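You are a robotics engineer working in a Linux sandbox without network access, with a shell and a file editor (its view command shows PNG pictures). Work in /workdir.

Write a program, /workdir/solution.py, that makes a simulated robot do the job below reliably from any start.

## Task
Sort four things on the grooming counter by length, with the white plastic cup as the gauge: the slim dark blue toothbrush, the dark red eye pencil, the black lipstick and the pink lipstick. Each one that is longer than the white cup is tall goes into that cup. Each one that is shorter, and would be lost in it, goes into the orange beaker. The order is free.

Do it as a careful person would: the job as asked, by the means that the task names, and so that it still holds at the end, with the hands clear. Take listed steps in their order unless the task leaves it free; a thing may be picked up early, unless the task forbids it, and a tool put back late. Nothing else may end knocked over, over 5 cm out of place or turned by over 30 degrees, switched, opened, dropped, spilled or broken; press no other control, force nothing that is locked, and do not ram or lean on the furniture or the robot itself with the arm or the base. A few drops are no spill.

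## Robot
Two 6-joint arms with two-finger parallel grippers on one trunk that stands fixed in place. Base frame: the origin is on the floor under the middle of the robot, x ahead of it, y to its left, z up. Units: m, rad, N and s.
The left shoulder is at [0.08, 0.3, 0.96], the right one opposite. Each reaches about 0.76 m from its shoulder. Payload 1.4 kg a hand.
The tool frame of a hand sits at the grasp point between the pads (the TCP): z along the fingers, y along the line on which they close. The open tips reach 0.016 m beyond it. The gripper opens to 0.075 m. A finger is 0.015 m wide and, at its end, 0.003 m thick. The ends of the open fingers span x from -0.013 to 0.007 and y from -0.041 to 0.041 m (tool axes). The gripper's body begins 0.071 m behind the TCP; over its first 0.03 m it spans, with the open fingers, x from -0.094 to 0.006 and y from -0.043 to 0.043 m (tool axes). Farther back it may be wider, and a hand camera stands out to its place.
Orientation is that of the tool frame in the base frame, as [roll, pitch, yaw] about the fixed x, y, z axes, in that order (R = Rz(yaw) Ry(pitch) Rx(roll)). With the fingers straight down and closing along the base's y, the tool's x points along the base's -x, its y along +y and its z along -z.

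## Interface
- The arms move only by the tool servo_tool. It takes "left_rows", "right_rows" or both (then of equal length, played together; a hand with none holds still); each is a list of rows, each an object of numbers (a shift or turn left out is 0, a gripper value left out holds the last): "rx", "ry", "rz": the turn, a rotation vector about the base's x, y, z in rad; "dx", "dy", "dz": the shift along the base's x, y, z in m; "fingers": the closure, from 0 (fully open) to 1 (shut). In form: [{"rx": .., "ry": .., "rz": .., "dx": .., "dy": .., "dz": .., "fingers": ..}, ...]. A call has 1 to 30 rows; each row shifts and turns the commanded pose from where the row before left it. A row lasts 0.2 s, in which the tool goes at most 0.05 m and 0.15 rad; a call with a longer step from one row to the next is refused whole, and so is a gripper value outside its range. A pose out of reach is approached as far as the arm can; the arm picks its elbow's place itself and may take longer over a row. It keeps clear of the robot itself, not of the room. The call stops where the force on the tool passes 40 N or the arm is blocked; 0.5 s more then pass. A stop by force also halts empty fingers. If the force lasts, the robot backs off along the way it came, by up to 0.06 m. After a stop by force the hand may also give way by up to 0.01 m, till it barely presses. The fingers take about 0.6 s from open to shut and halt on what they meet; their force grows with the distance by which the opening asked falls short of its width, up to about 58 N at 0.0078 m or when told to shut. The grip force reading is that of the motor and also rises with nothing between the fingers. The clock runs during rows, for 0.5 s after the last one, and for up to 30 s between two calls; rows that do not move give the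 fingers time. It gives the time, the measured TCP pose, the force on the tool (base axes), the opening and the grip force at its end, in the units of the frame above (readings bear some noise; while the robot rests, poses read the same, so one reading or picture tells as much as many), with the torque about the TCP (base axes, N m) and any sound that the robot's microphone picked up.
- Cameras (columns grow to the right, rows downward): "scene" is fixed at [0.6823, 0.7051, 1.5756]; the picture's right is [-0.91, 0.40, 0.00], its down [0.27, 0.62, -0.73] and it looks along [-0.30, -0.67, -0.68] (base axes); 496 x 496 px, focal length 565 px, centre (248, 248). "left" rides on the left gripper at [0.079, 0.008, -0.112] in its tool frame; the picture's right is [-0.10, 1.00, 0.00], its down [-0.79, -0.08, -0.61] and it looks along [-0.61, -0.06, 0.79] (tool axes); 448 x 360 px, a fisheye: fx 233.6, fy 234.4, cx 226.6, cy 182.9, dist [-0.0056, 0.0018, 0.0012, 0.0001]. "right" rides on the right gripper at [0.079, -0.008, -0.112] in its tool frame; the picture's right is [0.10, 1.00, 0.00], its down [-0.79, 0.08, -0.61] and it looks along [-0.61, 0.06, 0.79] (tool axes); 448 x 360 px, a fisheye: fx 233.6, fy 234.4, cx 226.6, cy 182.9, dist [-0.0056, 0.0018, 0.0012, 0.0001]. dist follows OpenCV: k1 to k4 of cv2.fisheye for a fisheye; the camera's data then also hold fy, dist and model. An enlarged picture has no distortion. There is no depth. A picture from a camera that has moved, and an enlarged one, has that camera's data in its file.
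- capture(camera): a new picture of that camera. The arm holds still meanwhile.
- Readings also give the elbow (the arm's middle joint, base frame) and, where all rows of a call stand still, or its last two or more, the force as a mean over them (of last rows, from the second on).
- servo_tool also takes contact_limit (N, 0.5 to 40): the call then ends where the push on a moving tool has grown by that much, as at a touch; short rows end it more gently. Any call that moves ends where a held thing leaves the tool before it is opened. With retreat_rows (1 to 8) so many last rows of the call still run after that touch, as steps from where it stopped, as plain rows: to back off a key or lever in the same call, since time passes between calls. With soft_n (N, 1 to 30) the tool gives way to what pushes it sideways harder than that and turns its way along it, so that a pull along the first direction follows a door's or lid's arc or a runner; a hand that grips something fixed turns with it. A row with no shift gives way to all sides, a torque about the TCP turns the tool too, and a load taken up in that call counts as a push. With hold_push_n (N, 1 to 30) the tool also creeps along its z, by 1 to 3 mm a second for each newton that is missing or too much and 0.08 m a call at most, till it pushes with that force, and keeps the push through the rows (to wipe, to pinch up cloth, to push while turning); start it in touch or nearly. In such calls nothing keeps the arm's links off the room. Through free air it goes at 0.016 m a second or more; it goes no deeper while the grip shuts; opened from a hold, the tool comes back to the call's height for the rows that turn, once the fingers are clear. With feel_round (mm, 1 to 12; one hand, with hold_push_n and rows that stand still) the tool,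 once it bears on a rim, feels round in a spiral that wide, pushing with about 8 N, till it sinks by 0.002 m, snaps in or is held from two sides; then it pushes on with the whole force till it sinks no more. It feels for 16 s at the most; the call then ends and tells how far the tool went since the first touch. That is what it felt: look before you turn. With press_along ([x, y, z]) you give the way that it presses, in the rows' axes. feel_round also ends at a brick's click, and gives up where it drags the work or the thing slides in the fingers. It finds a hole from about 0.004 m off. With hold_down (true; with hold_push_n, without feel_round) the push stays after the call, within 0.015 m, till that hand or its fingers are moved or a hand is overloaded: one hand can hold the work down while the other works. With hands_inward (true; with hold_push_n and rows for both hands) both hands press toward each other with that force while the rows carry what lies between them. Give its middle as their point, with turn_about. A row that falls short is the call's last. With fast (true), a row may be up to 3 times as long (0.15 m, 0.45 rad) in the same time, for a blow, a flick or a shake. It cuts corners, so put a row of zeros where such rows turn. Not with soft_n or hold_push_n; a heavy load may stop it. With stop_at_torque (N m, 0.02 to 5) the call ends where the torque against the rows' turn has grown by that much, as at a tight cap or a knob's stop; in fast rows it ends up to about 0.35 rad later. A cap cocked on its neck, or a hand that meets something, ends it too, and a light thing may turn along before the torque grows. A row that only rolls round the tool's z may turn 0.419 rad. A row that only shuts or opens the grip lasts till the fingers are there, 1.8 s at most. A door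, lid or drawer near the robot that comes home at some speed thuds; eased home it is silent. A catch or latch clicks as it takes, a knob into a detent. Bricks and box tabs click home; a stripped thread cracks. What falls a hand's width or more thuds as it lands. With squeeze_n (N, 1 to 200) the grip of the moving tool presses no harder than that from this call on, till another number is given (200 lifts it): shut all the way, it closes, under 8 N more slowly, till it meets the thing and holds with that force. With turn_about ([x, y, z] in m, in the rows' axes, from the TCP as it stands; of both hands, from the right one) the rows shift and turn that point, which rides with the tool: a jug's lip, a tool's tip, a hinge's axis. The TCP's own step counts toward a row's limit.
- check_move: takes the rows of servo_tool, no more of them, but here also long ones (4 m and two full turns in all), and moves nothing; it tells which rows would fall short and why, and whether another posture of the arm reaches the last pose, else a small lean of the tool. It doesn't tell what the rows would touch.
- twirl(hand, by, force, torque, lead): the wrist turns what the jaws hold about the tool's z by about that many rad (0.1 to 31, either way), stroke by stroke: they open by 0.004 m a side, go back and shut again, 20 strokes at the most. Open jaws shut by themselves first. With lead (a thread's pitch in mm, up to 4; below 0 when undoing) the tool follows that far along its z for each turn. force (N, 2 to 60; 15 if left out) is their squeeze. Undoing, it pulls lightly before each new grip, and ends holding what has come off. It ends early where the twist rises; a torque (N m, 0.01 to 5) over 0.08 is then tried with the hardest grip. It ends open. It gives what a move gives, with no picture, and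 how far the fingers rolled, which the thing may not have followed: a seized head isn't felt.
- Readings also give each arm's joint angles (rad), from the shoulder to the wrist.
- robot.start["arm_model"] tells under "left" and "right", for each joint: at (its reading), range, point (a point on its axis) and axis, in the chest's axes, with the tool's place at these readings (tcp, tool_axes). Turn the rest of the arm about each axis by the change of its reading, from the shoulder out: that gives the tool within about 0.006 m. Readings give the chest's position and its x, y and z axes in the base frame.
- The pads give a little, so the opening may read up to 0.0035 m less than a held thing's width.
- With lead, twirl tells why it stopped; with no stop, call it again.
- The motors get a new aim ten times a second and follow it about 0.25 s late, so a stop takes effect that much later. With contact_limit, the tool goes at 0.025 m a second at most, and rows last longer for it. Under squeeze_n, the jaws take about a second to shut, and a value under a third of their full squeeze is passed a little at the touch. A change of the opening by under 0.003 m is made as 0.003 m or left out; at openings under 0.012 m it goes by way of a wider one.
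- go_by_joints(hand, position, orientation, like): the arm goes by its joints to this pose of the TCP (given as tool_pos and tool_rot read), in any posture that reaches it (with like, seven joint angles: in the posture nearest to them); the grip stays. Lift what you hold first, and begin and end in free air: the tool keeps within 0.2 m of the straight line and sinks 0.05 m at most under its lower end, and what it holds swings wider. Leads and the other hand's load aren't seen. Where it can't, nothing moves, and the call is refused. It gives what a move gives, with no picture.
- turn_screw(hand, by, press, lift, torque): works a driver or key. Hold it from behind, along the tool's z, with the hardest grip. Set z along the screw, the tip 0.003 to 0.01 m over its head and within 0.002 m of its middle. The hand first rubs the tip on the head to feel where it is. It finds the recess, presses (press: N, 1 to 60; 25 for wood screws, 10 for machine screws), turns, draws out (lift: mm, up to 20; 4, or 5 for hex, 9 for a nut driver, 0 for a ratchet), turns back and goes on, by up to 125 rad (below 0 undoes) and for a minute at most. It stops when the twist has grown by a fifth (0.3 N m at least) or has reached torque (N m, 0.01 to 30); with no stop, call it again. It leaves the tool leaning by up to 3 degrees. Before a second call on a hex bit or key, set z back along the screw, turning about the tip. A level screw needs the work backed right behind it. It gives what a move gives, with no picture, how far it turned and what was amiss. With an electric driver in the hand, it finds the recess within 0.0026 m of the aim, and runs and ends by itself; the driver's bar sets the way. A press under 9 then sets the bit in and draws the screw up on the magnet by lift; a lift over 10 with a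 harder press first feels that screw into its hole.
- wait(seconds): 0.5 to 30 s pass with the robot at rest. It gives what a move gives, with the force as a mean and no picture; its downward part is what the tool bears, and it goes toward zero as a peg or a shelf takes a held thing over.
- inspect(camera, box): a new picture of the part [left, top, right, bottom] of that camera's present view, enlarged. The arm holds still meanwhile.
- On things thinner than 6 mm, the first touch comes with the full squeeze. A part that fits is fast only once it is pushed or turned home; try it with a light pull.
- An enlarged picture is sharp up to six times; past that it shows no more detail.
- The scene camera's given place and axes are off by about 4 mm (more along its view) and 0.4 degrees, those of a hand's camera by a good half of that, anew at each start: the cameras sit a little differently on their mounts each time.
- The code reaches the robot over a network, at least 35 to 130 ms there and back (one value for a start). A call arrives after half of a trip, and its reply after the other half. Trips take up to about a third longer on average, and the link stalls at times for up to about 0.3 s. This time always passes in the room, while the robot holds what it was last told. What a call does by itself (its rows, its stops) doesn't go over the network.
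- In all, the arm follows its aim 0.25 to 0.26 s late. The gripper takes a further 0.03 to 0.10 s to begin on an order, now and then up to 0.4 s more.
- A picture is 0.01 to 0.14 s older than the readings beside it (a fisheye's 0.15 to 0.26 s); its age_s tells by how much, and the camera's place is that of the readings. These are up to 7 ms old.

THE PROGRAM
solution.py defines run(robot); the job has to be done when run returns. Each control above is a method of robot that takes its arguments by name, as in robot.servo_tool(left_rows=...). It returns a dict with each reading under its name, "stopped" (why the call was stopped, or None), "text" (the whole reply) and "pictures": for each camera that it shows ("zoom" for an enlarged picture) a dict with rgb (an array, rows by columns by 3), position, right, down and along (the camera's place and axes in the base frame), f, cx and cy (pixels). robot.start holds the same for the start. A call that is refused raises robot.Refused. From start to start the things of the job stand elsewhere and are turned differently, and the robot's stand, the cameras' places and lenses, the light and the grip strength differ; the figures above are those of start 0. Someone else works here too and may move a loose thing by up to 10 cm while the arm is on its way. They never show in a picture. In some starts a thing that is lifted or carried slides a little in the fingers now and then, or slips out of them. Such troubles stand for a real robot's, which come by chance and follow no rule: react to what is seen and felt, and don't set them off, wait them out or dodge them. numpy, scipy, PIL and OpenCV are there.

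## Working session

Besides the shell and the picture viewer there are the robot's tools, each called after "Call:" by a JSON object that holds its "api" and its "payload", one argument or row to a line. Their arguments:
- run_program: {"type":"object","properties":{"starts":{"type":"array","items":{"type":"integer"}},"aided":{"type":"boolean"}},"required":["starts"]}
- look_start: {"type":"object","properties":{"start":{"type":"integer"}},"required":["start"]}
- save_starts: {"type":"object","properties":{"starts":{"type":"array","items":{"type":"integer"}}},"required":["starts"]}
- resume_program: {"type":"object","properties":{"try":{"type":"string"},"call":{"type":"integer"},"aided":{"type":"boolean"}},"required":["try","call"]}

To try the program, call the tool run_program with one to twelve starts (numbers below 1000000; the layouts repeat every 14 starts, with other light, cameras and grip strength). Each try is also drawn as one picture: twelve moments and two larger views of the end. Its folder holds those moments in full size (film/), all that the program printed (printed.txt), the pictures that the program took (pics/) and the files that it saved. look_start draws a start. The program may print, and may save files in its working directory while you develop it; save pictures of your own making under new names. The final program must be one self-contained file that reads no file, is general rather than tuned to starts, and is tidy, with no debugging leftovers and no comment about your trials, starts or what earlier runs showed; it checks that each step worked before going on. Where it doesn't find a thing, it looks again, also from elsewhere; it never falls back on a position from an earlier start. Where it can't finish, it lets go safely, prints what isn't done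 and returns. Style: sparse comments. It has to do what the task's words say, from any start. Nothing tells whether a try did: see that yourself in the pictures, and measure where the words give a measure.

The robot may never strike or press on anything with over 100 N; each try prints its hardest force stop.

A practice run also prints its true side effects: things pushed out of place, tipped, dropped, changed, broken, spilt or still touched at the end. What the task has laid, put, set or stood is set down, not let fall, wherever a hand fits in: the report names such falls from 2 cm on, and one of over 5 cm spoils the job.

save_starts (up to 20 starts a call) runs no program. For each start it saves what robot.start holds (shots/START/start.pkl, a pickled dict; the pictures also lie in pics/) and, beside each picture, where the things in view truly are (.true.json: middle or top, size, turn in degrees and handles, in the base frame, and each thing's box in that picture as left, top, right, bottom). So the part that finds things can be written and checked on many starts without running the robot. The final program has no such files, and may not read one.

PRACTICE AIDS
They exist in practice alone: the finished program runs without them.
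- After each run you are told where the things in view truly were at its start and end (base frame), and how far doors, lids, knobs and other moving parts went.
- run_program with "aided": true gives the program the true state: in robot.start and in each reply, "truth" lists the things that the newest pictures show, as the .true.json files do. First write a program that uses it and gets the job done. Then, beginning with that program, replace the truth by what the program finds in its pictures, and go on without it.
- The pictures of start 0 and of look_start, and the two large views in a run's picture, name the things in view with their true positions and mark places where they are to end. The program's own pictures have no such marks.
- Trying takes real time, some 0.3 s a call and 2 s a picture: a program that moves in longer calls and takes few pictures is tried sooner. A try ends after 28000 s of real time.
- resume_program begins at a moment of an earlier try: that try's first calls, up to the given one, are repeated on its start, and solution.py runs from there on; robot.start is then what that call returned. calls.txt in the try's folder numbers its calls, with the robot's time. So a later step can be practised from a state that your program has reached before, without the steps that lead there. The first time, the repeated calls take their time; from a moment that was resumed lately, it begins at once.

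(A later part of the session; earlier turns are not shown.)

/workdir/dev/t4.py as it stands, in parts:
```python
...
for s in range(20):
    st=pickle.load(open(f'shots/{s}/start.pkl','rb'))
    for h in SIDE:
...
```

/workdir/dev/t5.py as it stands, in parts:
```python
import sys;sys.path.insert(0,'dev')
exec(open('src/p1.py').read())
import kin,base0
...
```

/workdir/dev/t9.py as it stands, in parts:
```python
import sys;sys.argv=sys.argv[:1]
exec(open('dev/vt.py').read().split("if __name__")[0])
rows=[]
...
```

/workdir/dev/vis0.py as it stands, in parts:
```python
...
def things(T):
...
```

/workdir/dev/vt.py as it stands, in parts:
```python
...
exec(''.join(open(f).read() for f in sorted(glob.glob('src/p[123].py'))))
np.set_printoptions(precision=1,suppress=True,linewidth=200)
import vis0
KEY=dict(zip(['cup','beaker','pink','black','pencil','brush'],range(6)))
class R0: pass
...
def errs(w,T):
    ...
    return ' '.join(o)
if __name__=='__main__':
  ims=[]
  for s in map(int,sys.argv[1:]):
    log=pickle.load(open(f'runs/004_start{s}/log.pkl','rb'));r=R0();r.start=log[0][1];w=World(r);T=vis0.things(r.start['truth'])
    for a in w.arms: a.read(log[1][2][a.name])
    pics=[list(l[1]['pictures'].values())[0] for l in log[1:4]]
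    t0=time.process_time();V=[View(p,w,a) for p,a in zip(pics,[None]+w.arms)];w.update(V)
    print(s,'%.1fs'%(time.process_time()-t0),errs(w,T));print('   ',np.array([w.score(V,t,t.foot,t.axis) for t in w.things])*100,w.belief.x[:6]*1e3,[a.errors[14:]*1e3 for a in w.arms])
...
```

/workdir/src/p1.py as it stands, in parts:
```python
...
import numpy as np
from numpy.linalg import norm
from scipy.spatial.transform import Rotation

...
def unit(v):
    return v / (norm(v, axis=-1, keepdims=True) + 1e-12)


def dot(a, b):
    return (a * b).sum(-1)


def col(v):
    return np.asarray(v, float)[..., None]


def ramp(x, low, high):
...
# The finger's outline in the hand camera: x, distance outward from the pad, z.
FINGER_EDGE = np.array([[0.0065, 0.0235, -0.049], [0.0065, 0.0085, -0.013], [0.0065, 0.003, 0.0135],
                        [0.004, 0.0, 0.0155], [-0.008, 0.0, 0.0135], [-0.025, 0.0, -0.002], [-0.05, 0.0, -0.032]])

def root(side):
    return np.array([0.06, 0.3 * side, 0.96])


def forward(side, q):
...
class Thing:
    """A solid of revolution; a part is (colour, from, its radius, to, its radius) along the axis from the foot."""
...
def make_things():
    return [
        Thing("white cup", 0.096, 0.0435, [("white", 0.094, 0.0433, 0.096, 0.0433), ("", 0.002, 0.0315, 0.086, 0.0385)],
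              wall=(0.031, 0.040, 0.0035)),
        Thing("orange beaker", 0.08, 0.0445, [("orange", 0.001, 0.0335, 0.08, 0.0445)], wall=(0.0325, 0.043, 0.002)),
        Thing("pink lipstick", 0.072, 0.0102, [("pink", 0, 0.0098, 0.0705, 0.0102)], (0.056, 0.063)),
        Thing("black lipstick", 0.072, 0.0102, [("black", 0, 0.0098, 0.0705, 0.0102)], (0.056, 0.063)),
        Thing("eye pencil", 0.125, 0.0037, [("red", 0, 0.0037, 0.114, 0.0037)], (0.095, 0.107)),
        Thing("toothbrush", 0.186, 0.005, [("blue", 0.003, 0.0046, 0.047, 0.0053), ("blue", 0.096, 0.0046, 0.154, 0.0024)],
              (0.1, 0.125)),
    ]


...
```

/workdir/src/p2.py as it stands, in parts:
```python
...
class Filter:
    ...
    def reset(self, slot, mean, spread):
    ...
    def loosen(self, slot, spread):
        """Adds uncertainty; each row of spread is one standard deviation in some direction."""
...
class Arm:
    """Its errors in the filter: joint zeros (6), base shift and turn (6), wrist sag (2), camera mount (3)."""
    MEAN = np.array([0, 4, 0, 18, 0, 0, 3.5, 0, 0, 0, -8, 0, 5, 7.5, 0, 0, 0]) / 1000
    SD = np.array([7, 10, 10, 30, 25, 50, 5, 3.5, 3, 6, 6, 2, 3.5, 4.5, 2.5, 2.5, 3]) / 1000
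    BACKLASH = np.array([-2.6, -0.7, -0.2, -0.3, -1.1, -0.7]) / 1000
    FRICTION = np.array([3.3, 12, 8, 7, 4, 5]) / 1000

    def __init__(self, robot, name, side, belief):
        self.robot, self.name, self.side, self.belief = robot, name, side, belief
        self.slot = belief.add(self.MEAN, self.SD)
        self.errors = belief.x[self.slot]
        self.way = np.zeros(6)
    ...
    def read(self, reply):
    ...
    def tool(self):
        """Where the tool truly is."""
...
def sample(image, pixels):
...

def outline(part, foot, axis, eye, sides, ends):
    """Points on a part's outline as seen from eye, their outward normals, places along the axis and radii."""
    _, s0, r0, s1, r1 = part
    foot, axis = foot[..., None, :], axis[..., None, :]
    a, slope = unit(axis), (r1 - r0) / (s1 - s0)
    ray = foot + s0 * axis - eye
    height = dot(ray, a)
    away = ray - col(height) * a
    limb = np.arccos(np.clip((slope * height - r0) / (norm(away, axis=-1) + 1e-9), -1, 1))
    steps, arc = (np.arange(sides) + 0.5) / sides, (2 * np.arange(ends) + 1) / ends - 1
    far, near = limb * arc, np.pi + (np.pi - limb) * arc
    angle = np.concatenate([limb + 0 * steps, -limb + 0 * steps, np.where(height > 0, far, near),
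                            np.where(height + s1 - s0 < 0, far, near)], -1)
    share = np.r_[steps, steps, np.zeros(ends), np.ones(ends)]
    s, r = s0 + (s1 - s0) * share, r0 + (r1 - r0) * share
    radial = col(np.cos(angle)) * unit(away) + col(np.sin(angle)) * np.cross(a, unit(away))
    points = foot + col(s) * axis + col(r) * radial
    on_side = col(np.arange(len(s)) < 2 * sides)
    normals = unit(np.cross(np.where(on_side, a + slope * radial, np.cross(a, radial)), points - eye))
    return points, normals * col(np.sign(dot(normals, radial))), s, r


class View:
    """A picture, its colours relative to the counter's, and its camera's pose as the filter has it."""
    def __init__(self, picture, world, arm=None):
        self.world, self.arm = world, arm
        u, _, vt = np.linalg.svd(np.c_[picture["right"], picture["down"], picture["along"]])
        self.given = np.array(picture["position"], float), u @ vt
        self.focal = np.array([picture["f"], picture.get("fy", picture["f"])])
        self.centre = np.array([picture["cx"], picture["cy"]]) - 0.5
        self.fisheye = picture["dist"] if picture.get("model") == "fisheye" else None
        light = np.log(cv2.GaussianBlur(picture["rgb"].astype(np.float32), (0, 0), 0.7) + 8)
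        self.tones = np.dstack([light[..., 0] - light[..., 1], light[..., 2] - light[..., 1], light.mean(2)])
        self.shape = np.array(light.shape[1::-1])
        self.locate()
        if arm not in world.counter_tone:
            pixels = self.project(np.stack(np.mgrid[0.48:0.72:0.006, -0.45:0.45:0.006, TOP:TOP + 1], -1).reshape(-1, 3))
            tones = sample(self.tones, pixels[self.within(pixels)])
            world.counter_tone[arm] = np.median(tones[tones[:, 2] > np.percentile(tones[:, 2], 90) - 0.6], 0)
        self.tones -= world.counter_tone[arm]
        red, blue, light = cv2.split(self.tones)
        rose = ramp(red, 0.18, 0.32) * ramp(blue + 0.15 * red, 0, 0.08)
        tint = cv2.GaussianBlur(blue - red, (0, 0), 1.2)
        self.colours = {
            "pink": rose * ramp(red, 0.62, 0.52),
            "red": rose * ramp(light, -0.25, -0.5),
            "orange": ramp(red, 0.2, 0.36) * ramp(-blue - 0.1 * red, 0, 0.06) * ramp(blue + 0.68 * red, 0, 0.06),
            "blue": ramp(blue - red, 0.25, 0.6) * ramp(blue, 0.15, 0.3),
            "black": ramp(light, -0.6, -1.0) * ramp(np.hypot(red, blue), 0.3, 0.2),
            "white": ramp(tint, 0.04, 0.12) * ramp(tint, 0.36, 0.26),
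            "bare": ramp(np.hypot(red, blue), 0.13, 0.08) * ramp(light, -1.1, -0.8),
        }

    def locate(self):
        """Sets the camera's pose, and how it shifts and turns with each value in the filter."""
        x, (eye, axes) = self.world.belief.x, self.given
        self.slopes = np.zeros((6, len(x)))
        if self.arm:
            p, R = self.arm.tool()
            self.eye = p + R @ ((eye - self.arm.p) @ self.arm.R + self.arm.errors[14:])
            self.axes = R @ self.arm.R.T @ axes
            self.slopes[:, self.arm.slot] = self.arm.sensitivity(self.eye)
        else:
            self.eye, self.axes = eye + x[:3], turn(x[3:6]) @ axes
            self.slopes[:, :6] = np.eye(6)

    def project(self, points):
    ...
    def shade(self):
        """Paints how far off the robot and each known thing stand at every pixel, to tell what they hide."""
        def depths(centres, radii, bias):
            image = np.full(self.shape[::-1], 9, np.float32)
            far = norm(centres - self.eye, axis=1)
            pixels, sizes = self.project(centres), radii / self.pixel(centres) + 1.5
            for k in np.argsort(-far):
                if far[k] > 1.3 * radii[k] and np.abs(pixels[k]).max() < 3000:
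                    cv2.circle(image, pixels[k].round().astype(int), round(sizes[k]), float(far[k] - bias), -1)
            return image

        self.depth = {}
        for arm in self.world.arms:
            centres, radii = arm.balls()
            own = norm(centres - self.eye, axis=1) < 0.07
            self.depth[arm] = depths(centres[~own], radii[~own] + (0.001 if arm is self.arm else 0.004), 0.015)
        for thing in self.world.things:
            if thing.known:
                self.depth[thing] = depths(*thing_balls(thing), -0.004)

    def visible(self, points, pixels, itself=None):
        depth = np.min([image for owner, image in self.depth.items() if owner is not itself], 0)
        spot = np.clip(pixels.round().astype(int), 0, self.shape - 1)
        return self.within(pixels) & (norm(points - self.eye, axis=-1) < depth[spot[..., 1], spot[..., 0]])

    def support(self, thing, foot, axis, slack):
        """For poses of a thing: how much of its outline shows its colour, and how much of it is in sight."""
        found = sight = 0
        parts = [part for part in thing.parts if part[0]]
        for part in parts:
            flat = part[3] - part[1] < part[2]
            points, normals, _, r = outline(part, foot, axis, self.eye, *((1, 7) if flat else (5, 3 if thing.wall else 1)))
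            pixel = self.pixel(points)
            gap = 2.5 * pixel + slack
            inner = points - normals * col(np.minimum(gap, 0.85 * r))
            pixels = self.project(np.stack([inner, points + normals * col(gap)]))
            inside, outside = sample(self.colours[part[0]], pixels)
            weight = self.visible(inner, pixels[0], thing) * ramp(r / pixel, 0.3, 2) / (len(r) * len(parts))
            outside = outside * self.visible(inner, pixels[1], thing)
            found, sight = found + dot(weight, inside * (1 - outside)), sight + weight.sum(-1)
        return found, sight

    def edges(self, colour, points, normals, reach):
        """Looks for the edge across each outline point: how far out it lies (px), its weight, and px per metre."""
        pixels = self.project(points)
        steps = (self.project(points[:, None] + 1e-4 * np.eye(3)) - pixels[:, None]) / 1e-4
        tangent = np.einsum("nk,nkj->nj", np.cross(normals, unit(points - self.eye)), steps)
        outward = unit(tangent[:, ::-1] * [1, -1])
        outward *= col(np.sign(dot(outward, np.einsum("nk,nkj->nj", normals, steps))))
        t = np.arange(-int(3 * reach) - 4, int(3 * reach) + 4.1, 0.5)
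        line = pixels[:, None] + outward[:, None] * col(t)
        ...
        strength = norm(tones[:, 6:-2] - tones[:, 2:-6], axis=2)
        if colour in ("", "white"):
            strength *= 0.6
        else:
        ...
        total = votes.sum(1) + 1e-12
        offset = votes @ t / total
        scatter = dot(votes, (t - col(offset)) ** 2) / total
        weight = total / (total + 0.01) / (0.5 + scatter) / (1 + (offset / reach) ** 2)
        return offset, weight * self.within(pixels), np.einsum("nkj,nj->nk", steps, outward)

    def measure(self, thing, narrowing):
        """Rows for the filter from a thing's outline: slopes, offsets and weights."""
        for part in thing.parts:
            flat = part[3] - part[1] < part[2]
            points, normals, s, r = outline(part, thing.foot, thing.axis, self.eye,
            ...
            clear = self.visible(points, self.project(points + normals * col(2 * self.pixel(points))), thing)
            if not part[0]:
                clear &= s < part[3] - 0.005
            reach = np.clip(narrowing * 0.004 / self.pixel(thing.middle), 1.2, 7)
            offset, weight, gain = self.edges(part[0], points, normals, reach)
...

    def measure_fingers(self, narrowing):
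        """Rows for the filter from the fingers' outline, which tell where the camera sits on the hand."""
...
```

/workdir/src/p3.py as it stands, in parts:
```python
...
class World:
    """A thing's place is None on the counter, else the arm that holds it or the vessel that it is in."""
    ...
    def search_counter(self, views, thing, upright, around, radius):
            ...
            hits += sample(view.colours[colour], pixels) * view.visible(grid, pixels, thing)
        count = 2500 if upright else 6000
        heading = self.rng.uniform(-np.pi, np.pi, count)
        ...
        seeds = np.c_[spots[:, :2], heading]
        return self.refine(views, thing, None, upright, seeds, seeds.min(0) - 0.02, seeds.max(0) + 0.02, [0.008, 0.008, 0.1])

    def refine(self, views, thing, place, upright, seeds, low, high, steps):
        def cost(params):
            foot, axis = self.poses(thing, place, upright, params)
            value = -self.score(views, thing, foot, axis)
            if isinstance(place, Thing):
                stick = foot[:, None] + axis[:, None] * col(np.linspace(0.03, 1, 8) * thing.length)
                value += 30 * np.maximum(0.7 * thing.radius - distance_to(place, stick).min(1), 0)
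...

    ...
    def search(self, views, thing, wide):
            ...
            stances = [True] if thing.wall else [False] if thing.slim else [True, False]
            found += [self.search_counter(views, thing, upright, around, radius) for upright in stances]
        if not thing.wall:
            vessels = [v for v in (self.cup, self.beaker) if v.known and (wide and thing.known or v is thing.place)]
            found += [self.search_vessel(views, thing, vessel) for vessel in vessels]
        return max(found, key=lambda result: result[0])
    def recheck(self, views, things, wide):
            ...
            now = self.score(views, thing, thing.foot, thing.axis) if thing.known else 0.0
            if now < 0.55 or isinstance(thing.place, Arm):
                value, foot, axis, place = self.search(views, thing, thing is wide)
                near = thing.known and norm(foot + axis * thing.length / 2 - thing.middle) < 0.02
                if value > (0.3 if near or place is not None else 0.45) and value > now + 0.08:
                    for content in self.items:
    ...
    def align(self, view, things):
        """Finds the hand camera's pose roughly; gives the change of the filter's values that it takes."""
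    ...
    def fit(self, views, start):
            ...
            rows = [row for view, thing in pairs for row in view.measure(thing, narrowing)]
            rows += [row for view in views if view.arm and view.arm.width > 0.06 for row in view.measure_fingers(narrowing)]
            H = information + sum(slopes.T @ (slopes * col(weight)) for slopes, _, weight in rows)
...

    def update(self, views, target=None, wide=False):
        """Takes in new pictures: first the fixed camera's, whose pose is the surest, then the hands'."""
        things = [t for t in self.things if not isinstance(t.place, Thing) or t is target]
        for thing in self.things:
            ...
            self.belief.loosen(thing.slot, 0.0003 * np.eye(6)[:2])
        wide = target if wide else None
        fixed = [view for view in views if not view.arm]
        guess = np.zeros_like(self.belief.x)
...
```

View /workdir/dev/v.png

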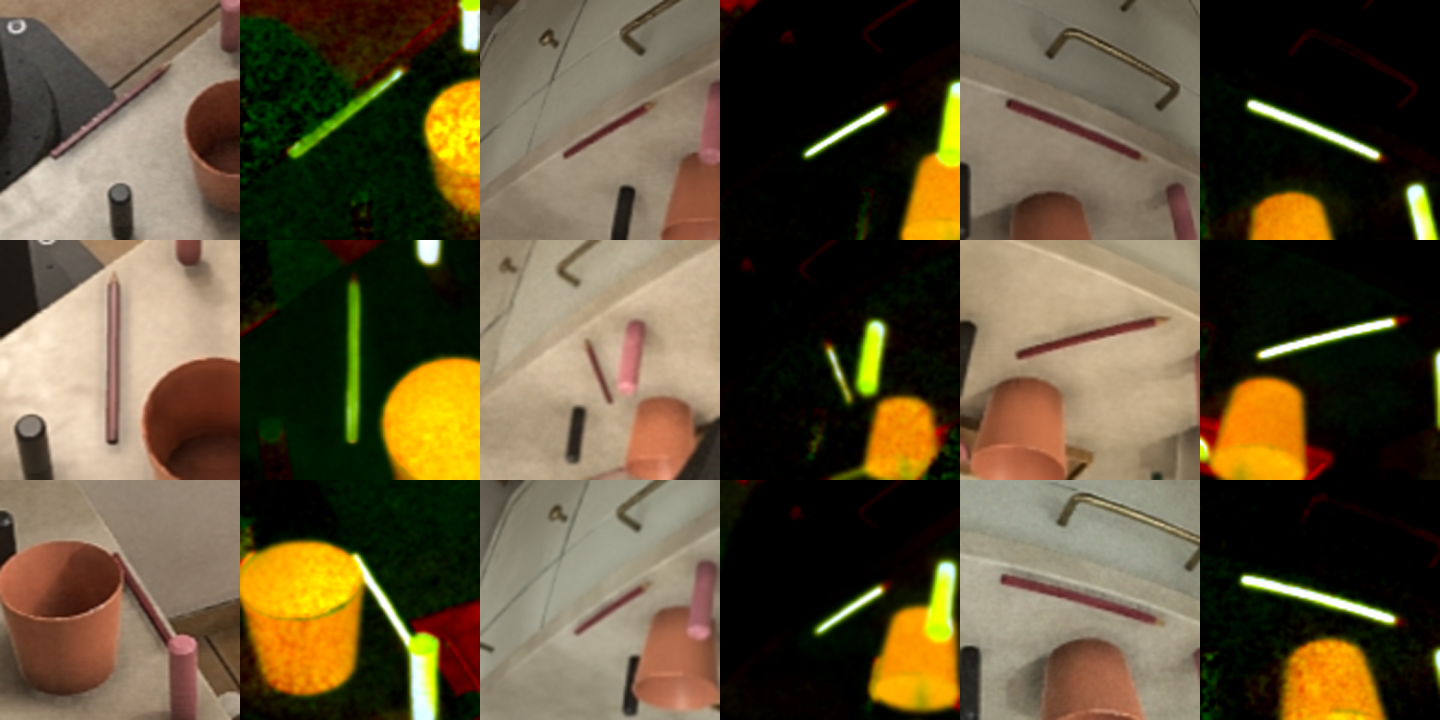

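```bash
cd /workdir; python3 - <<'E'
import re
def sub(f,a,b):
    s=open(f).read();assert s.count(a)==1,(f,a,s.count(a));open(f,'w').write(s.replace(a,b))
sub('src/p1.py','[("white", 0.094, 0.0433, 0.096, 0.0433), ("", 0.002, 0.0315, 0.086, 0.0385)]','[("plain", 0.094, 0.043, 0.096, 0.043), ("plain", 0.002, 0.0315, 0.086, 0.0385)]')
sub('src/p1.py','[("red", 0, 0.0037, 0.114, 0.0037)], (0.095, 0.107))','[("red", 0, 0.0037, 0.114, 0.0037), ("wood", 0.116, 0.003, 0.121, 0.002)],\n              (0.095, 0.107))')
s=open('src/p2.py').read()
a=s.index('        rose = ramp(red');b=s.index('    def locate')
s=s[:a]+'''        rose, tint = ramp(blue + 0.15 * red, 0, 0.08), np.hypot(red, blue)
        self.colours = {
            "pink": rose * ramp(red, 0.18, 0.32) * ramp(red, 0.62, 0.52),
            "red": rose * ramp(red + blue, 0.12, 0.26) * ramp(red, 0.04, 0.12) * ramp(light, -0.15, -0.35),
            "wood": ramp(red - blue, 0.08, 0.24) * ramp(blue, 0, -0.06),
            "orange": ramp(red, 0.2, 0.36) * ramp(-blue - 0.1 * red, 0, 0.06) * ramp(blue + 0.68 * red, 0, 0.06),
            "blue": ramp(blue - red, 0.25, 0.6) * ramp(blue, 0.15, 0.3),
            "black": ramp(light, -0.6, -1.0) * ramp(tint, 0.3, 0.2),
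            "plain": ramp(tint, 0.26, 0.18) * ramp(light, -1.4, -1.0),
            "bare": ramp(tint, 0.13, 0.08) * ramp(light, -1.1, -0.8),
        }
        # The direction of edges, as a doubled angle, and how plainly they run that way.
        scale = max(1.5, 0.0025 * self.focal[0] / (0.25 if arm else 1.0))
        smooth = cv2.GaussianBlur(self.tones, (0, 0), scale / 3)
        gx, gy = (cv2.Sobel(smooth, -1, *order) * scale / 8 for order in ((1, 0), (0, 1)))
        xx, yy, xy = (cv2.GaussianBlur(dot(a, b), (0, 0), scale) for a, b in ((gx, gx), (gy, gy), (gx, gy)))
        self.grain = np.dstack([xx - yy, 2 * xy]) / (xx + yy + 0.0008)[..., None]

'''+s[b:]
a=s.index('        found = sight = 0');b=s.index('    def edges')
s=s[:a]+'''        found = sight = 0
        shares = np.sqrt([part[3] - part[1] + 8 * thing.radius * bool(thing.wall) for part in thing.parts])
        for part, share in zip(thing.parts, shares / shares.sum()):
            points, normals, s, r = outline(part, foot, axis, self.eye, 5, 6 if thing.wall else 1)
            pixel = self.pixel(points)
            gap = 2.5 * pixel + slack
            inner = points - normals * col(np.minimum(gap, 0.85 * r))
            pixels = self.project(np.stack([inner, points + normals * col(gap)]))
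            match, outside = sample(self.colours[part[0]], pixels)
            if part[0] == "plain":
                x, y = np.moveaxis(unit(pixels[1] - pixels[0]), -1, 0)
                match *= ramp(dot(sample(self.grain, pixels.mean(0)), np.stack([x * x - y * y, 2 * x * y], -1)), 0.2, 0.8)
            else:
                match *= 1 - outside * self.visible(inner, pixels[1], thing)
            weight = self.visible(inner, pixels[0], thing) * ramp(r / pixel, 0.3, 2) * share / len(r)
            found, sight = found + dot(weight, match), sight + weight.sum(-1)
        return found, sight

'''+s[b:]
s=s.replace('if colour in ("", "white"):','if colour == "plain":')
s=s.replace('''            flat = part[3] - part[1] < part[2]
            points, normals, s, r = outline(part, thing.foot, thing.axis, self.eye,
                                            *((1, 14) if flat else (10, 8 if thing.wall else 3)))
''','''            points, normals, s, r = outline(part, thing.foot, thing.axis, self.eye, 10, 12 if thing.wall else 3)
''').replace('''            if not part[0]:
                clear &= s < part[3] - 0.005
''','')
s=s.replace('''def outline(part, foot, axis, eye, sides, ends):
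    """Points on a part's outline as seen from eye, their outward normals, places along the axis and radii."""
    _, s0, r0, s1, r1 = part
''','''def outline(part, foot, axis, eye, sides, ends):
    """Points on a part's outline as seen from eye, their outward normals, places along the axis and radii."""
    colour, s0, r0, s1, r1 = part
    rim = s1 - s0 < r0 / 4
    sides *= not rim
''').replace('''    share = np.r_[steps, steps, np.zeros(ends), np.ones(ends)]
''','''    share = np.r_[steps, steps, np.zeros(ends), np.ones(ends)]
    if colour == "plain" and not rim:
        angle, share = angle[..., :-ends], share[:-ends]
''').replace('(np.arange(sides) + 0.5) / sides','(np.arange(sides) + 0.5) / max(sides, 1)')
s=s.replace('''    def visible(self, points, pixels, itself=None):
        depth = np.min([image for owner, image in self.depth.items() if owner is not itself], 0)
''','''    def visible(self, points, pixels, itself=None):
        if itself not in self.nearest:
            self.nearest[itself] = np.min([image for owner, image in self.depth.items() if owner is not itself], 0)
        depth = self.nearest[itself]
''').replace('        self.depth = {}\n','        self.depth, self.nearest = {}, {}\n')
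open('src/p2.py','w').write(s)
sub('src/p3.py','count = 2500 if upright else 6000','count = 12000 if colour == "plain" else 2500 if upright else 6000')
sub('src/p3.py','''        return self.refine(views, thing, None, upright, seeds, seeds.min(0) - 0.02, seeds.max(0) + 0.02, [0.008, 0.008, 0.1])
''','''        return self.refine(views, thing, None, upright, seeds, seeds.min(0) - 0.02, seeds.max(0) + 0.02, [0.008, 0.008, 0.1])

    def other_way(self, views, thing, foot, axis):
        """The best lying pose near this one with the ends swapped."""
        middle = foot + axis * thing.length / 2 + col(np.linspace(-0.05, 0.05, 51)) * axis
        seeds = np.c_[middle[:, :2], np.full(51, np.arctan2(-axis[1], -axis[0]))]
        return self.refine(views, thing, None, False, seeds, seeds.min(0) - 0.1, seeds.max(0) + 0.1, [0.003, 0.003, 0.03])
''')
sub('src/p3.py','''            found += [self.search_counter(views, thing, upright, around, radius) for upright in stances]
''','''            found += [self.search_counter(views, thing, upright, around, radius) for upright in stances]
            if thing.slim:
                found.append(self.other_way(views, thing, *found[0][1:3]))
''')
sub('src/p3.py','''            if isinstance(place, Thing):
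                stick''','''            if place is None:
                reach = np.min([norm(params[:, :2] - root(arm.side)[:2], axis=1) for arm in self.arms], 0)
                value += 0.3 * ramp(reach, 0.72, 0.85)
            elif isinstance(place, Thing):
                stick''')
sub('src/p3.py','''            if now < 0.55 or isinstance(thing.place, Arm):
                value, foot, axis, place = self.search(views, thing, thing is wide)
''','''            if now < 0.55 or thing in wide or isinstance(thing.place, Arm):
                value, foot, axis, place = self.search(views, thing, thing in wide)
''')
sub('src/p3.py','value > now + 0.08','value > now + 0.03')
sub('src/p3.py','def update(self, views, target=None, wide=False):','def update(self, views, wide=()):')
sub('src/p3.py','or t is target]','or t in wide]')
sub('src/p3.py','        wide = target if wide else None\n','')
sub('dev/vt.py','w.update(V)','w.update(V,w.things)')
sub('dev/vt.py',"np.set_printoptions(precision=1,suppress=True,linewidth=200)\nimport vis0","import vis0\nnp.set_printoptions(precision=1,suppress=True,linewidth=200)")
E
cat > dev/sub.py <<'E'
def sub(f,a,b):
    f='/workdir/src/'+f+'.py' if '/' not in f else f
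    s=open(f).read();assert s.count(a)==1,(f,a,s.count(a));open(f,'w').write(s.replace(a,b))
def between(f,a,b,new):
    f='/workdir/src/'+f+'.py' if '/' not in f else f
    s=open(f).read();assert s.count(a)==1,(f,a,s.count(a));i=s.index(a);j=s.index(b,i+1) if b else len(s);open(f,'w').write(s[:i]+new+s[j:])
E
python3 dev/vt.py 0 2 1 7 8 9 11 12 | sed 's/array//g'
```

```text
0 7.8s cup [ 1.1 -4. ]/1.04 bea [-1.5 -7.1]/1.03 pin [-2.1 -5.8]/0.99 bla [-2.3 -9.5]/0.99 pen [ -7.8 -15.7]0.0/1.05 bru [-4.4 -4.1]0.0/1.04
    [54.3 91.9 93.4 89.1 87.8 65.6] [-0.3  0.1 -0.3 -1.6 -2.  -2.1] [([-0.8,  0.4,  2.3]), ([-0.1,  1. , -0. ])]
2 6.6s cup [4.4 2.8]/1.02 bea [2.9 0.4]/1.02 pin [2.2 1.2]/0.99 bla [3.  0.8]/0.98 pen [-2.2 -3.4]0.0/1.05 bru [-2.3  4.2]1.0/1.03
    [61.5 88.1 92.1 92.3 89.2 69.5] [-0.6 -2.6  3.8  1.4  1.  -0.9] [([0.6, 3.2, 2.6]), ([ 0.1, -0.6, -1.5])]
1 7.8s cup [-7.9 -2.4]/1.03 bea [-9.8 -3.5]/1.00 pin [-10.8  -3.7]/0.99 bla [-9.9 -3.9]/0.99 pen [-9.6  5.7]0.0/1.01 bru [-15.1  -4.7]0.0/1.02
    [53.4 87.7 93.5 84.  83.9 66.5] [ 1.2 -1.6  2.1  1.7 -0.7 -0.6] [([-2.8, -3.3,  6.7]), ([ 0.9, -0.2,  0.5])]
7 7.6s cup [7.2 3.1]/1.02 bea [7.5 4.1]/1.02 pin [5.5 2.9]/0.99 bla [8.2 3.4]/0.98 pen [ 6.4 10.5]0.0/1.01 bru [2.8 6.7]0.0/1.03
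    [54.6 92.1 93.7 85.9 85.4 79.8] [ 1.7  2.4  2.6 -2.6 -0.  -0. ] [([ 0.1, -0.1,  3.7]), ([-2.8,  1.5,  2. ])]
8 7.4s cup [ 5.5 -8.3]/1.02 bea [ 3.5 -9.8]/1.01 pin [ 2.1 -9.8]/0.97 bla [  2.7 -11.8]/0.97 pen [ 7.7 -9.5]0.0/1.05 bru [-1.4 -8.1]0.0/1.04
    [54.3 90.4 93.8 90.1 89.2 66.1] [-0.4  0.2 -0.2  2.1 -1.7 -0.5] [([0.7, 1.4, 1.2]), ([0.8, 4.3, 1.2])]
9 7.5s cup [  0.4 -12.5]/1.02 bea [ -2.7 -13.2]/1.02 pin [ -2.8 -11.9]/1.00 bla [ -2.7 -12.9]/0.98 pen [-3.1 -6.8]1.0/1.04 bru [ -5.  -13.8]0.0/1.03
    [63.3 91.  93.2 84.7 82.6 76.4] [ 0.7  2.   0.1 -1.  -2.4 -4.6] [([-1.6,  1.7,  3.7]), ([-0.2,  0.3,  0.4])]
11 8.6s cup [ 2.6 -0.2]/1.02 bea [ 1.  -2.6]/1.01 pin [-0.3 -2.4]/0.99 bla [ 0.1 -2.9]/0.98 pen [-4.1  1.7]1.0/1.03 bru [-5.8  1.1]0.0/1.03
    [54.6 87.7 91.5 85.4 58.7 58.9] [ 1.2 -0.3  1.7  1.5 -0.7 -1.3] [([-0.2,  1.1,  1.9]), ([ 4.1, -1.1, -1.1])]
12 7.6s cup [-10.4   3.1]/1.01 bea [-14.2   4.6]/1.01 pin [-13.4   4.4]/0.99 bla [-14.    5.1]/0.97 pen [-13.7  12.8]0.0/1.05 bru [-15.    5.9]0.0/1.03
    [56.7 90.2 93.3 83.1 88.5 74.1] [-0.7  1.3  0.6 -1.4 -1.3  2.5] [([ 1.6,  0.1, -0.5]), ([0.6, 0.4, 1.9])]
```

```bash
cd /workdir; python3 - <<'E'
import sys;sys.path.insert(0,'dev')
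from sub import *
sub('p2','''        for part in thing.parts:
            points, normals, s, r = outline(part, thing.foot''','''        for part in [part for part in thing.parts if part[0] != "wood"]:
            points, normals, s, r = outline(part, thing.foot''')
E
cat > dev/t10.py <<'E'
import sys
exec(open('dev/vt.py').read().split("if __name__")[0])
np.set_printoptions(precision=2,suppress=True,linewidth=200)
from collections import defaultdict
acc=defaultdict(list);fing=[];mounts=[]
for s in (0,1,2,7,8,9,12):
    log=pickle.load(open(f'runs/004_start{s}/log.pkl','rb'));r=R0();r.start=log[0][1];w=World(r);T=vis0.things(r.start['truth'])
    for k,i in KEY.items():
        t=w.things[i];w.belief.reset(t.slot,np.r_[T[k][0],T[k][1]],np.eye(6)*1e-5);t.known=t.seen=True
    for n,(tag,rep,arm) in enumerate(log[1:]):
        if n>2 and n<9 and False: continue
        for a in w.arms:
            q=a.q;a.read(arm[a.name])
            if abs(a.q-q).max()>.01: a.way=np.sign(a.q-q);w.belief.loosen(a.slot,np.eye(17)[:6]*.002)
        a={'left':w.arms[0],'right':w.arms[1]}.get(tag)
        v=View(list(rep['pictures'].values())[0],w,a)
        if n==0 or a:
            g=w.align(v,w.things);w.belief.x+=g;v.locate()
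        else: g=0
        v.shade();w.fit([v],g);v.shade()
        for t in w.things:
            f,si=v.support(t,t.foot,t.axis,.004)
            if f<.3*si+.03: continue
            for ip,part in enumerate(t.parts):
                if part[0]=='wood': continue
                P,N,S,Rr=outline(part,t.foot,t.axis,v.eye,6,6 if t.wall else 3)
                off,wt,gain=v.edges(part[0],P,N,max(1.5,.0012/v.pixel(t.middle)));wt=wt*v.visible(P,v.project(P+N*.003),t)
                for o,ww,ss,g_ in zip(off,wt,S,gain):
                    reg='e0' if ss==part[1] else 'e1' if ss==part[3] else 'lo' if ss<(part[1]+part[3])/2 else 'hi'
                    if ww>.15: acc[t.name,ip,reg,'hand' if a else tag].append(o/norm(g_)*1e3)
        if a:
            rows=list(v.measure_fingers(.2));fing.append([np.where(x[2]>.05,x[1],np.nan).reshape(3,-1) for x in rows])
    mounts+=[a.errors[14:]*1e3*[1,a.side,1] for a in w.arms]
for k in sorted({k[:2] for k in acc}):
    print(k,' | '.join(reg+' '+' '.join('%.1f'%np.median(acc[k+(reg,tag)]) if acc[k+(reg,tag)] else '-' for tag in('scene','zoom','hand')) for reg in('e0','lo','hi','e1')))
F=np.array(fing);print(np.nanmedian(F,(0,1)).T);print(np.mean(mounts,0),np.std(mounts,0))
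E
python3 dev/t10.py
```

```text
('black lipstick', 0) e0 -1.9 -0.4 -1.6 | lo -1.2 -0.7 -1.2 | hi -1.3 -0.8 -1.2 | e1 -0.7 -0.6 -1.4
('eye pencil', 0) e0 -0.8 -0.2 -0.8 | lo -0.3 0.1 -0.2 | hi -0.4 0.0 -0.2 | e1 0.1 0.9 0.3
('orange beaker', 0) e0 0.8 1.4 0.9 | lo -0.1 0.6 -0.0 | hi -0.7 0.1 -0.4 | e1 -0.0 0.2 0.2
('pink lipstick', 0) e0 -1.5 -0.7 -1.3 | lo -1.1 -0.5 -0.8 | hi -1.0 -0.5 -0.7 | e1 -0.9 -0.7 -0.9
('toothbrush', 0) e0 -0.8 -0.6 -1.4 | lo 0.0 0.2 -0.3 | hi 0.2 0.3 -0.3 | e1 0.8 1.2 -1.5
('toothbrush', 1) e0 -3.8 -1.6 -1.8 | lo 0.0 0.0 -0.2 | hi 0.0 -0.4 0.1 | e1 2.8 0.3 0.2
('white cup', 0) e0 -2.0 -0.2 -0.9 | lo - - - | hi - - - | e1 -0.8 -0.2 0.7
('white cup', 1) e0 1.1 0.7 0.6 | lo 1.6 1.0 0.8 | hi -0.8 0.4 0.9 | e1 - - -
[[-0.16 -0.17 -0.2 ]
 [-0.7  -0.49 -0.28]
 [ 1.18  1.9   1.22]
 [ 0.06  0.28 -0.13]
 [-0.71 -0.89 -1.36]
 [-2.07 -2.42 -2.57]]
[-0.42 -0.38  2.17] [1.44 1.82 2.32]
```

```bash
cd /workdir; python3 - <<'E'
import sys;sys.path.insert(0,'dev')
from sub import *
between('p1','        Thing("white cup"','    ]\n','''        Thing("white cup", 0.096, 0.0435, [("plain", 0.094, 0.0427, 0.096, 0.0427), ("plain", 0.002, 0.0323, 0.086, 0.039)],
              wall=(0.031, 0.040, 0.0035)),
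        Thing("orange beaker", 0.08, 0.0445, [("orange", 0.0005, 0.0347, 0.08, 0.0447)], wall=(0.033, 0.043, 0.002)),
        Thing("pink lipstick", 0.072, 0.01, [("pink", 0.0003, 0.0096, 0.0703, 0.0098)], (0.056, 0.063)),
        Thing("black lipstick", 0.072, 0.01, [("black", 0.0003, 0.0095, 0.0703, 0.0096)], (0.056, 0.063)),
        Thing("eye pencil", 0.125, 0.0037, [("red", 0, 0.0039, 0.115, 0.0039), ("wood", 0.116, 0.003, 0.121, 0.002)],
              (0.095, 0.107)),
        Thing("toothbrush", 0.186, 0.005, [("blue", 0.0035, 0.005, 0.0475, 0.0056), ("blue", 0.098, 0.0048, 0.155, 0.0026)],
              (0.1, 0.125)),
''')
sub('p2','''        offset = votes @ t / total
        scatter = dot(votes, (t - col(offset)) ** 2) / total
''','''        offset = votes @ t / total
        scatter = dot(votes, (t - col(offset)) ** 2) / total
        offset += 0.3 * (colour != "plain")
''')
E
cat > dev/t11.py <<'E'
import sys
exec(open('dev/vt.py').read().split("if __name__")[0])
np.set_printoptions(precision=2,suppress=True,linewidth=200)
Vs=[]
for s in range(20):
    r=R0();r.start=pickle.load(open(f'shots/{s}/start.pkl','rb'));w=World(r)
    for a in w.arms: Vs.append((w,View(r.start['pictures'][a.name],w,a)))
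free=[(0,1),(1,1),(2,1),(2,2),(3,2),(4,2),(5,2),(6,2)]
for it in range(8):
    n=len(free);H=np.diag(np.r_[[1/.002**2]*n,[1/.0024**2]*120]);g=np.zeros(n+120)
    for k,(w,v) in enumerate(Vs):
        sl=slice(n+3*k,n+3*k+3);g[sl]-=v.arm.errors[14:]/.0024**2
        v.locate();p,R=v.arm.tool()
        for side,(J,o,wt) in zip((1,-1),v.measure_fingers(max(.2,.7**it))):
            Jm=J[:,v.arm.slot][:,14:];A=np.zeros((18,n+120));A[:,sl]=Jm
            sh=np.repeat([.2,.5,.8],6);seg=np.tile(np.arange(6),3)
            for j,(vx,ax) in enumerate(free): A[:,j]=-Jm[:,ax]*(side if ax==1 else 1)*((seg==vx)*(1-sh)+(seg==vx-1)*sh)
            H+=A.T@(A*wt[:,None]);g+=A.T@(o*wt)
    d=np.linalg.solve(H,g)
    for j,f in enumerate(free): FINGER_EDGE[f]+=d[j]
    for k,(w,v) in enumerate(Vs): v.arm.errors[14:]+=d[n+3*k:n+3*k+3]
print(FINGER_EDGE*1e3);M=np.array([v.arm.errors[14:]*1e3 for w,v in Vs]);print(M[::2].mean(0),M[1::2].mean(0),M.std(0),np.sqrt(np.diag(np.linalg.inv(H[n:n+3,n:n+3])))*1e3)
for w,v in Vs: v.locate()
F=np.array([[np.where(x[2]>.05,x[1],np.nan).reshape(3,-1) for x in v.measure_fingers(.2)] for w,v in Vs]);print(np.nanmedian(F,0).transpose(2,0,1).reshape(6,6),np.nanstd(F))
E
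python3 dev/t11.py
```

```text
[[  6.5   21.78 -49.  ]
 [  6.5    6.73 -13.  ]
 [  6.5    1.91  13.54]
 [  4.     0.    15.22]
 [ -8.     0.    13.16]
 [-25.     0.   -10.14]
 [-50.     0.   -48.91]]
[-0.11 -0.08  0.34] [-0.49  0.44 -0.36] [1.61 1.74 1.79] [0.42 0.22 0.81]
[[-0.    0.04 -0.02 -0.01  0.07 -0.05]
 [-0.05  0.   -0.04 -0.01 -0.01  0.01]
 [-0.08  0.26 -0.01 -0.19  0.12  0.02]
 [-0.1   0.16  0.08 -0.29  0.15  0.01]
 [-0.13  0.17  0.02 -0.19  0.23  0.08]
 [-0.09 -0.22  0.12 -0.04 -0.09  0.19]] 0.24920831542806163
```

```bash
cd /workdir; python3 - <<'E'
import sys;sys.path.insert(0,'dev')
from sub import *
between('p1','FINGER_EDGE = ','\n\n\ndef root','''FINGER_EDGE = np.array([[6.5, 21.8, -49], [6.5, 6.7, -13], [6.5, 1.9, 13.5], [4, 0, 15.2], [-8, 0, 13.2],
                        [-25, 0, -10.1], [-50, 0, -48.9]]) / 1000''')
sub('p3','view.arm.width > 0.06','view.arm.width > 0.07')
sub('p2','4.5, 2.5, 2.5, 3]','4.5, 2, 2, 2.5]')
sub('p1','''def dot(a, b):
    return (a * b).sum(-1)
''','''def dot(a, b):
    return np.einsum("...k,...k", a, b)


def length(v):
    return np.sqrt(dot(v, v))
''')
sub('p1','v / (norm(v, axis=-1, keepdims=True) + 1e-12)','v / col(length(v) + 1e-12)')
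import re,glob
for f in glob.glob('src/p*.py'):
    s=open(f).read()
    s=re.sub(r'norm\(((?:[^()]|\((?:[^()]|\([^()]*\))*\))*?), axis=-?[12]\)',r'length(\1)',s)
    s=s.replace('norm(','length(').replace('from numpy.linalg import norm\n','').replace('length(v)','length(v)')
    s=s.replace('length(','norm(')
    open(f,'w').write(s)
E
grep -n "axis=" src/*.py | grep norm
cat > dev/t12.py <<'E'
import sys
exec(open('dev/vt.py').read().split("if __name__")[0])
E=[]
for s in map(int,sys.argv[1:]):
    log=pickle.load(open(f'runs/004_start{s}/log.pkl','rb'));r=R0();r.start=log[0][1];w=World(r);T=vis0.things(r.start['truth'])
    for a in w.arms: a.read(log[1][2][a.name])
    pics=[list(l[1]['pictures'].values())[0] for l in log[1:4]]
    t0=time.process_time();V=[View(p,w,a) for p,a in zip(pics,[None]+w.arms)];w.update(V,w.things)
    print(s,'%.1fs'%(time.process_time()-t0),errs(w,T));out=[];t0=time.process_time()
    for tag,rep,arm in log[10:]:
        a=w.arms[tag=='right'];q=a.q;a.read(arm[tag]);a.way=np.sign(a.q-q);w.belief.loosen(a.slot,np.eye(17)[:6]*.0012)
        p0=a.tool()[0];m0=[t.middle for t in w.things]
        w.update([View(rep['pictures'][tag],w,a)])
        jump=[t.name[:3] for t,m in zip(w.things,m0) if norm(t.middle-m)>.005]
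        out.append('%.0f%s'%(norm(a.tool()[0]-p0)*1e3,jump if jump else ''));E.append(a.tool()[0]-p0)
    print('  ',' '.join(out),'%.1fs'%((time.process_time()-t0)/24));print('  ',errs(w,T))
print(np.median(np.abs(E),0)*1480)
E
python3 dev/t12.py 0 1 2 7 8 9 11 12
```

```text
src/p2.py:266:            normals = side * unit(np.cross(np.tile(np.diff(corners, axis=0), (3, 1)), self.eye - points))
0 7.3s cup [ 1.4 -3.2]/1.04 bea [-0.7 -5.6]/1.04 pin [-1.1 -4.4]/1.01 bla [-1.3 -7.6]/1.01 pen [ -5.1 -11.4]0.0/1.03 bru [-2.8 -3.3]0.0/1.03
   3 2 0 3 0 0 0['whi'] 1['bla', 'eye'] 1['bla', 'eye'] 1 1 1 2 2 2 1['eye'] 1['eye'] 1 1 0 1 0 0 0 1.0s
   cup [-2.  -8.3]/1.03 bea [-4.7 -5.1]/1.02 pin [-4.4 -4. ]/1.00 bla [-4.9 -4.9]/0.99 pen [-8.1 -8.2]0.0/1.06 bru ?[-4.4 -2.6]0.0/1.02
1 7.4s cup [-8.1 -2.2]/1.03 bea [-8.9 -3.2]/1.00 pin [-10.1  -3.5]/1.01 bla [-9.3 -3.6]/1.01 pen [-8.9  4.2]0.0/1.01 bru [-12.5  -4.1]0.0/1.01
   2 4 1 1['whi'] 1 2['pin'] 1['whi', 'pin'] 1['whi', 'pin'] 0['whi'] 1 1 1 8['whi', 'eye'] 2['whi', 'eye'] 1['whi'] 1 1 2 1 1 0['eye'] 1 1 1 0.8s
   cup [-11.2  -5.2]/1.03 bea [-11.8  -1.7]/1.02 pin [-11.5  -1.8]/1.00 bla [-11.3  -1.4]/0.98 pen [-11.    5.7]0.0/1.03 bru [-12.6  -1.7]0.0/0.99
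2 6.3s cup [3.9 2.5]/1.01 bea [2.9 0.7]/1.02 pin [2.2 1. ]/1.01 bla [2.8 0.6]/1.01 pen [-1.5 -2.6]0.0/1.05 bru [-1.5  3.2]1.0/1.03
   1 4['too'] 1['whi', 'too'] 1 0 1 1 0 0 1['too'] 0 1['too'] 3['too'] 2['eye', 'too'] 2['eye'] 2['eye'] 1 1['eye'] 1['eye'] 1['eye'] 1 0 1 2 0.8s
   cup [ 0.3 -2.7]/1.02 bea [-0.2 -1. ]/1.02 pin [ 0.2 -0.9]/1.00 bla [ 0.6 -1. ]/0.99 pen [-3.7 -3.9]0.0/1.07 bru ?[-1.7  3.1]0.0/1.03
7 7.5s cup [5.7 2.1]/1.02 bea [6.2 2.4]/1.02 pin [4.6 1.8]/1.01 bla [7.  1.6]/1.00 pen [5.3 6. ]0.0/1.01 bru [2.2 4.2]0.0/1.01
   2 0['too'] 1['bla'] 0['bla'] 1['too'] 2['pin'] 1['pin'] 2['pin'] 1 0 1['whi'] 1['whi'] 4['whi'] 1 0 1 1 0 1['whi'] 1 0 0 0 0['pin'] 0.8s
   cup [ 5.7 -3. ]/1.03 bea [ 4.3 -1. ]/1.02 pin [ -19.8 -156.2]/0.99 bla [ 5.7 -3. ]/0.99 pen [4.3 4.5]0.0/1.04 bru ?[2.3 3.1]0.0/1.01
8 7.0s cup [ 5.2 -8.2]/1.02 bea [ 3.6 -9.5]/1.01 pin [ 2.4 -9.1]/0.99 bla [  2.9 -10.7]/1.00 pen [ 6.8 -9.4]0.0/1.04 bru [-0.3 -7.6]0.0/1.03
   1 1['too'] 1 1 1['whi'] 1['whi'] 1['too'] 1 1 1 0 1 4['too'] 1['whi'] 1 2['whi', 'too'] 1 1 1 1['pin'] 1['pin'] 1 0 1 0.9s
   cup [ -0.5 -12.3]/1.03 bea [-0.1 -8.2]/1.01 pin [ 1.1 -4.9]/0.99 bla [-1.9 -6.8]/0.97 pen [ 4.5 -5.2]0.0/1.06 bru ?[-78.  -61.6]3.0/1.03
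9 6.9s cup [ -0.5 -11.9]/1.01 bea [ -3.1 -12.6]/1.02 pin [ -2.9 -11.2]/1.01 bla [ -3.5 -12.5]/1.00 pen [-3.6 -7.7]0.0/1.03 bru [ -4.1 -12.7]0.0/1.02
   4 1['whi'] 1 1['whi', 'bla'] 2['bla'] 1['eye'] 1['bla', 'eye'] 1['bla', 'eye'] 1['bla', 'eye'] 0 1['bla'] 1['bla'] 8['whi', 'bla'] 2['whi'] 0['whi', 'eye'] 0['whi', 'bla'] 1['whi', 'bla', 'eye'] 1 1 0['eye'] 1['eye'] 1['too'] 0['too'] 0 0.9s
   cup [ -1.3 -17.5]/1.02 bea [ -4.6 -11.4]/1.02 pin ?[ -3.9 -10.7]/1.00 bla [ -4.4 -11.3]/0.99 pen [-4.7 -6.4]0.0/1.03 bru ?[-78.8 -72. ]2.0/1.02
11 6.5s cup [ 2.  -0.2]/1.01 bea [ 1.4 -2.9]/1.01 pin [ 0.5 -3. ]/1.01 bla [ 1.  -3.4]/1.00 pen [-2.1 -0.1]1.0/1.02 bru [-3.7  0. ]0.0/1.03
   2 1['eye'] 2['whi', 'eye'] 1 1 1 1 1['whi'] 1['whi'] 1 0 1 10 1 0 0['pin'] 1['pin', 'eye'] 1['pin', 'eye'] 1 1['bla'] 1['pin', 'bla', 'eye'] 1['bla', 'too'] 1['too'] 1 0.8s
   cup [-54.3  -6.7]/1.02 bea [ 0.4 -1.5]/1.01 pin [ 0.7 -1.8]/1.00 bla [ 2.5 -1.8]/0.97 pen [-0.8 -0.9]0.0/1.02 bru ?[46.5 -3.7]180.0/1.00
12 6.5s cup [-9.9  3. ]/1.01 bea [-13.   4.]/1.01 pin [-12.2   4.2]/1.01 bla [-13.4   4. ]/0.99 pen [-12.7   8.6]0.0/1.03 bru [-13.2   5. ]0.0/1.02
   6['whi', 'bla'] 2['bla'] 3['bla'] 1 1['bla'] 1['bla'] 2['whi', 'bla'] 0['bla'] 0['bla'] 0['whi'] 0['bla'] 5['whi', 'bla'] 1['bla'] 0 1['too'] 1['too'] 1 0 0 1 1 0 1['whi', 'too'] 0.8s
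   cup [-9.1 -0.4]/1.02 bea [-11.9   2.4]/1.01 pin [-11.5   2.3]/1.00 bla ?[-11.9   2.6]/0.99 pen [-12.1   7. ]0.0/1.03 bru [112.7 -49.6]179.0/1.01
[0.5 0.6 0.6]
```

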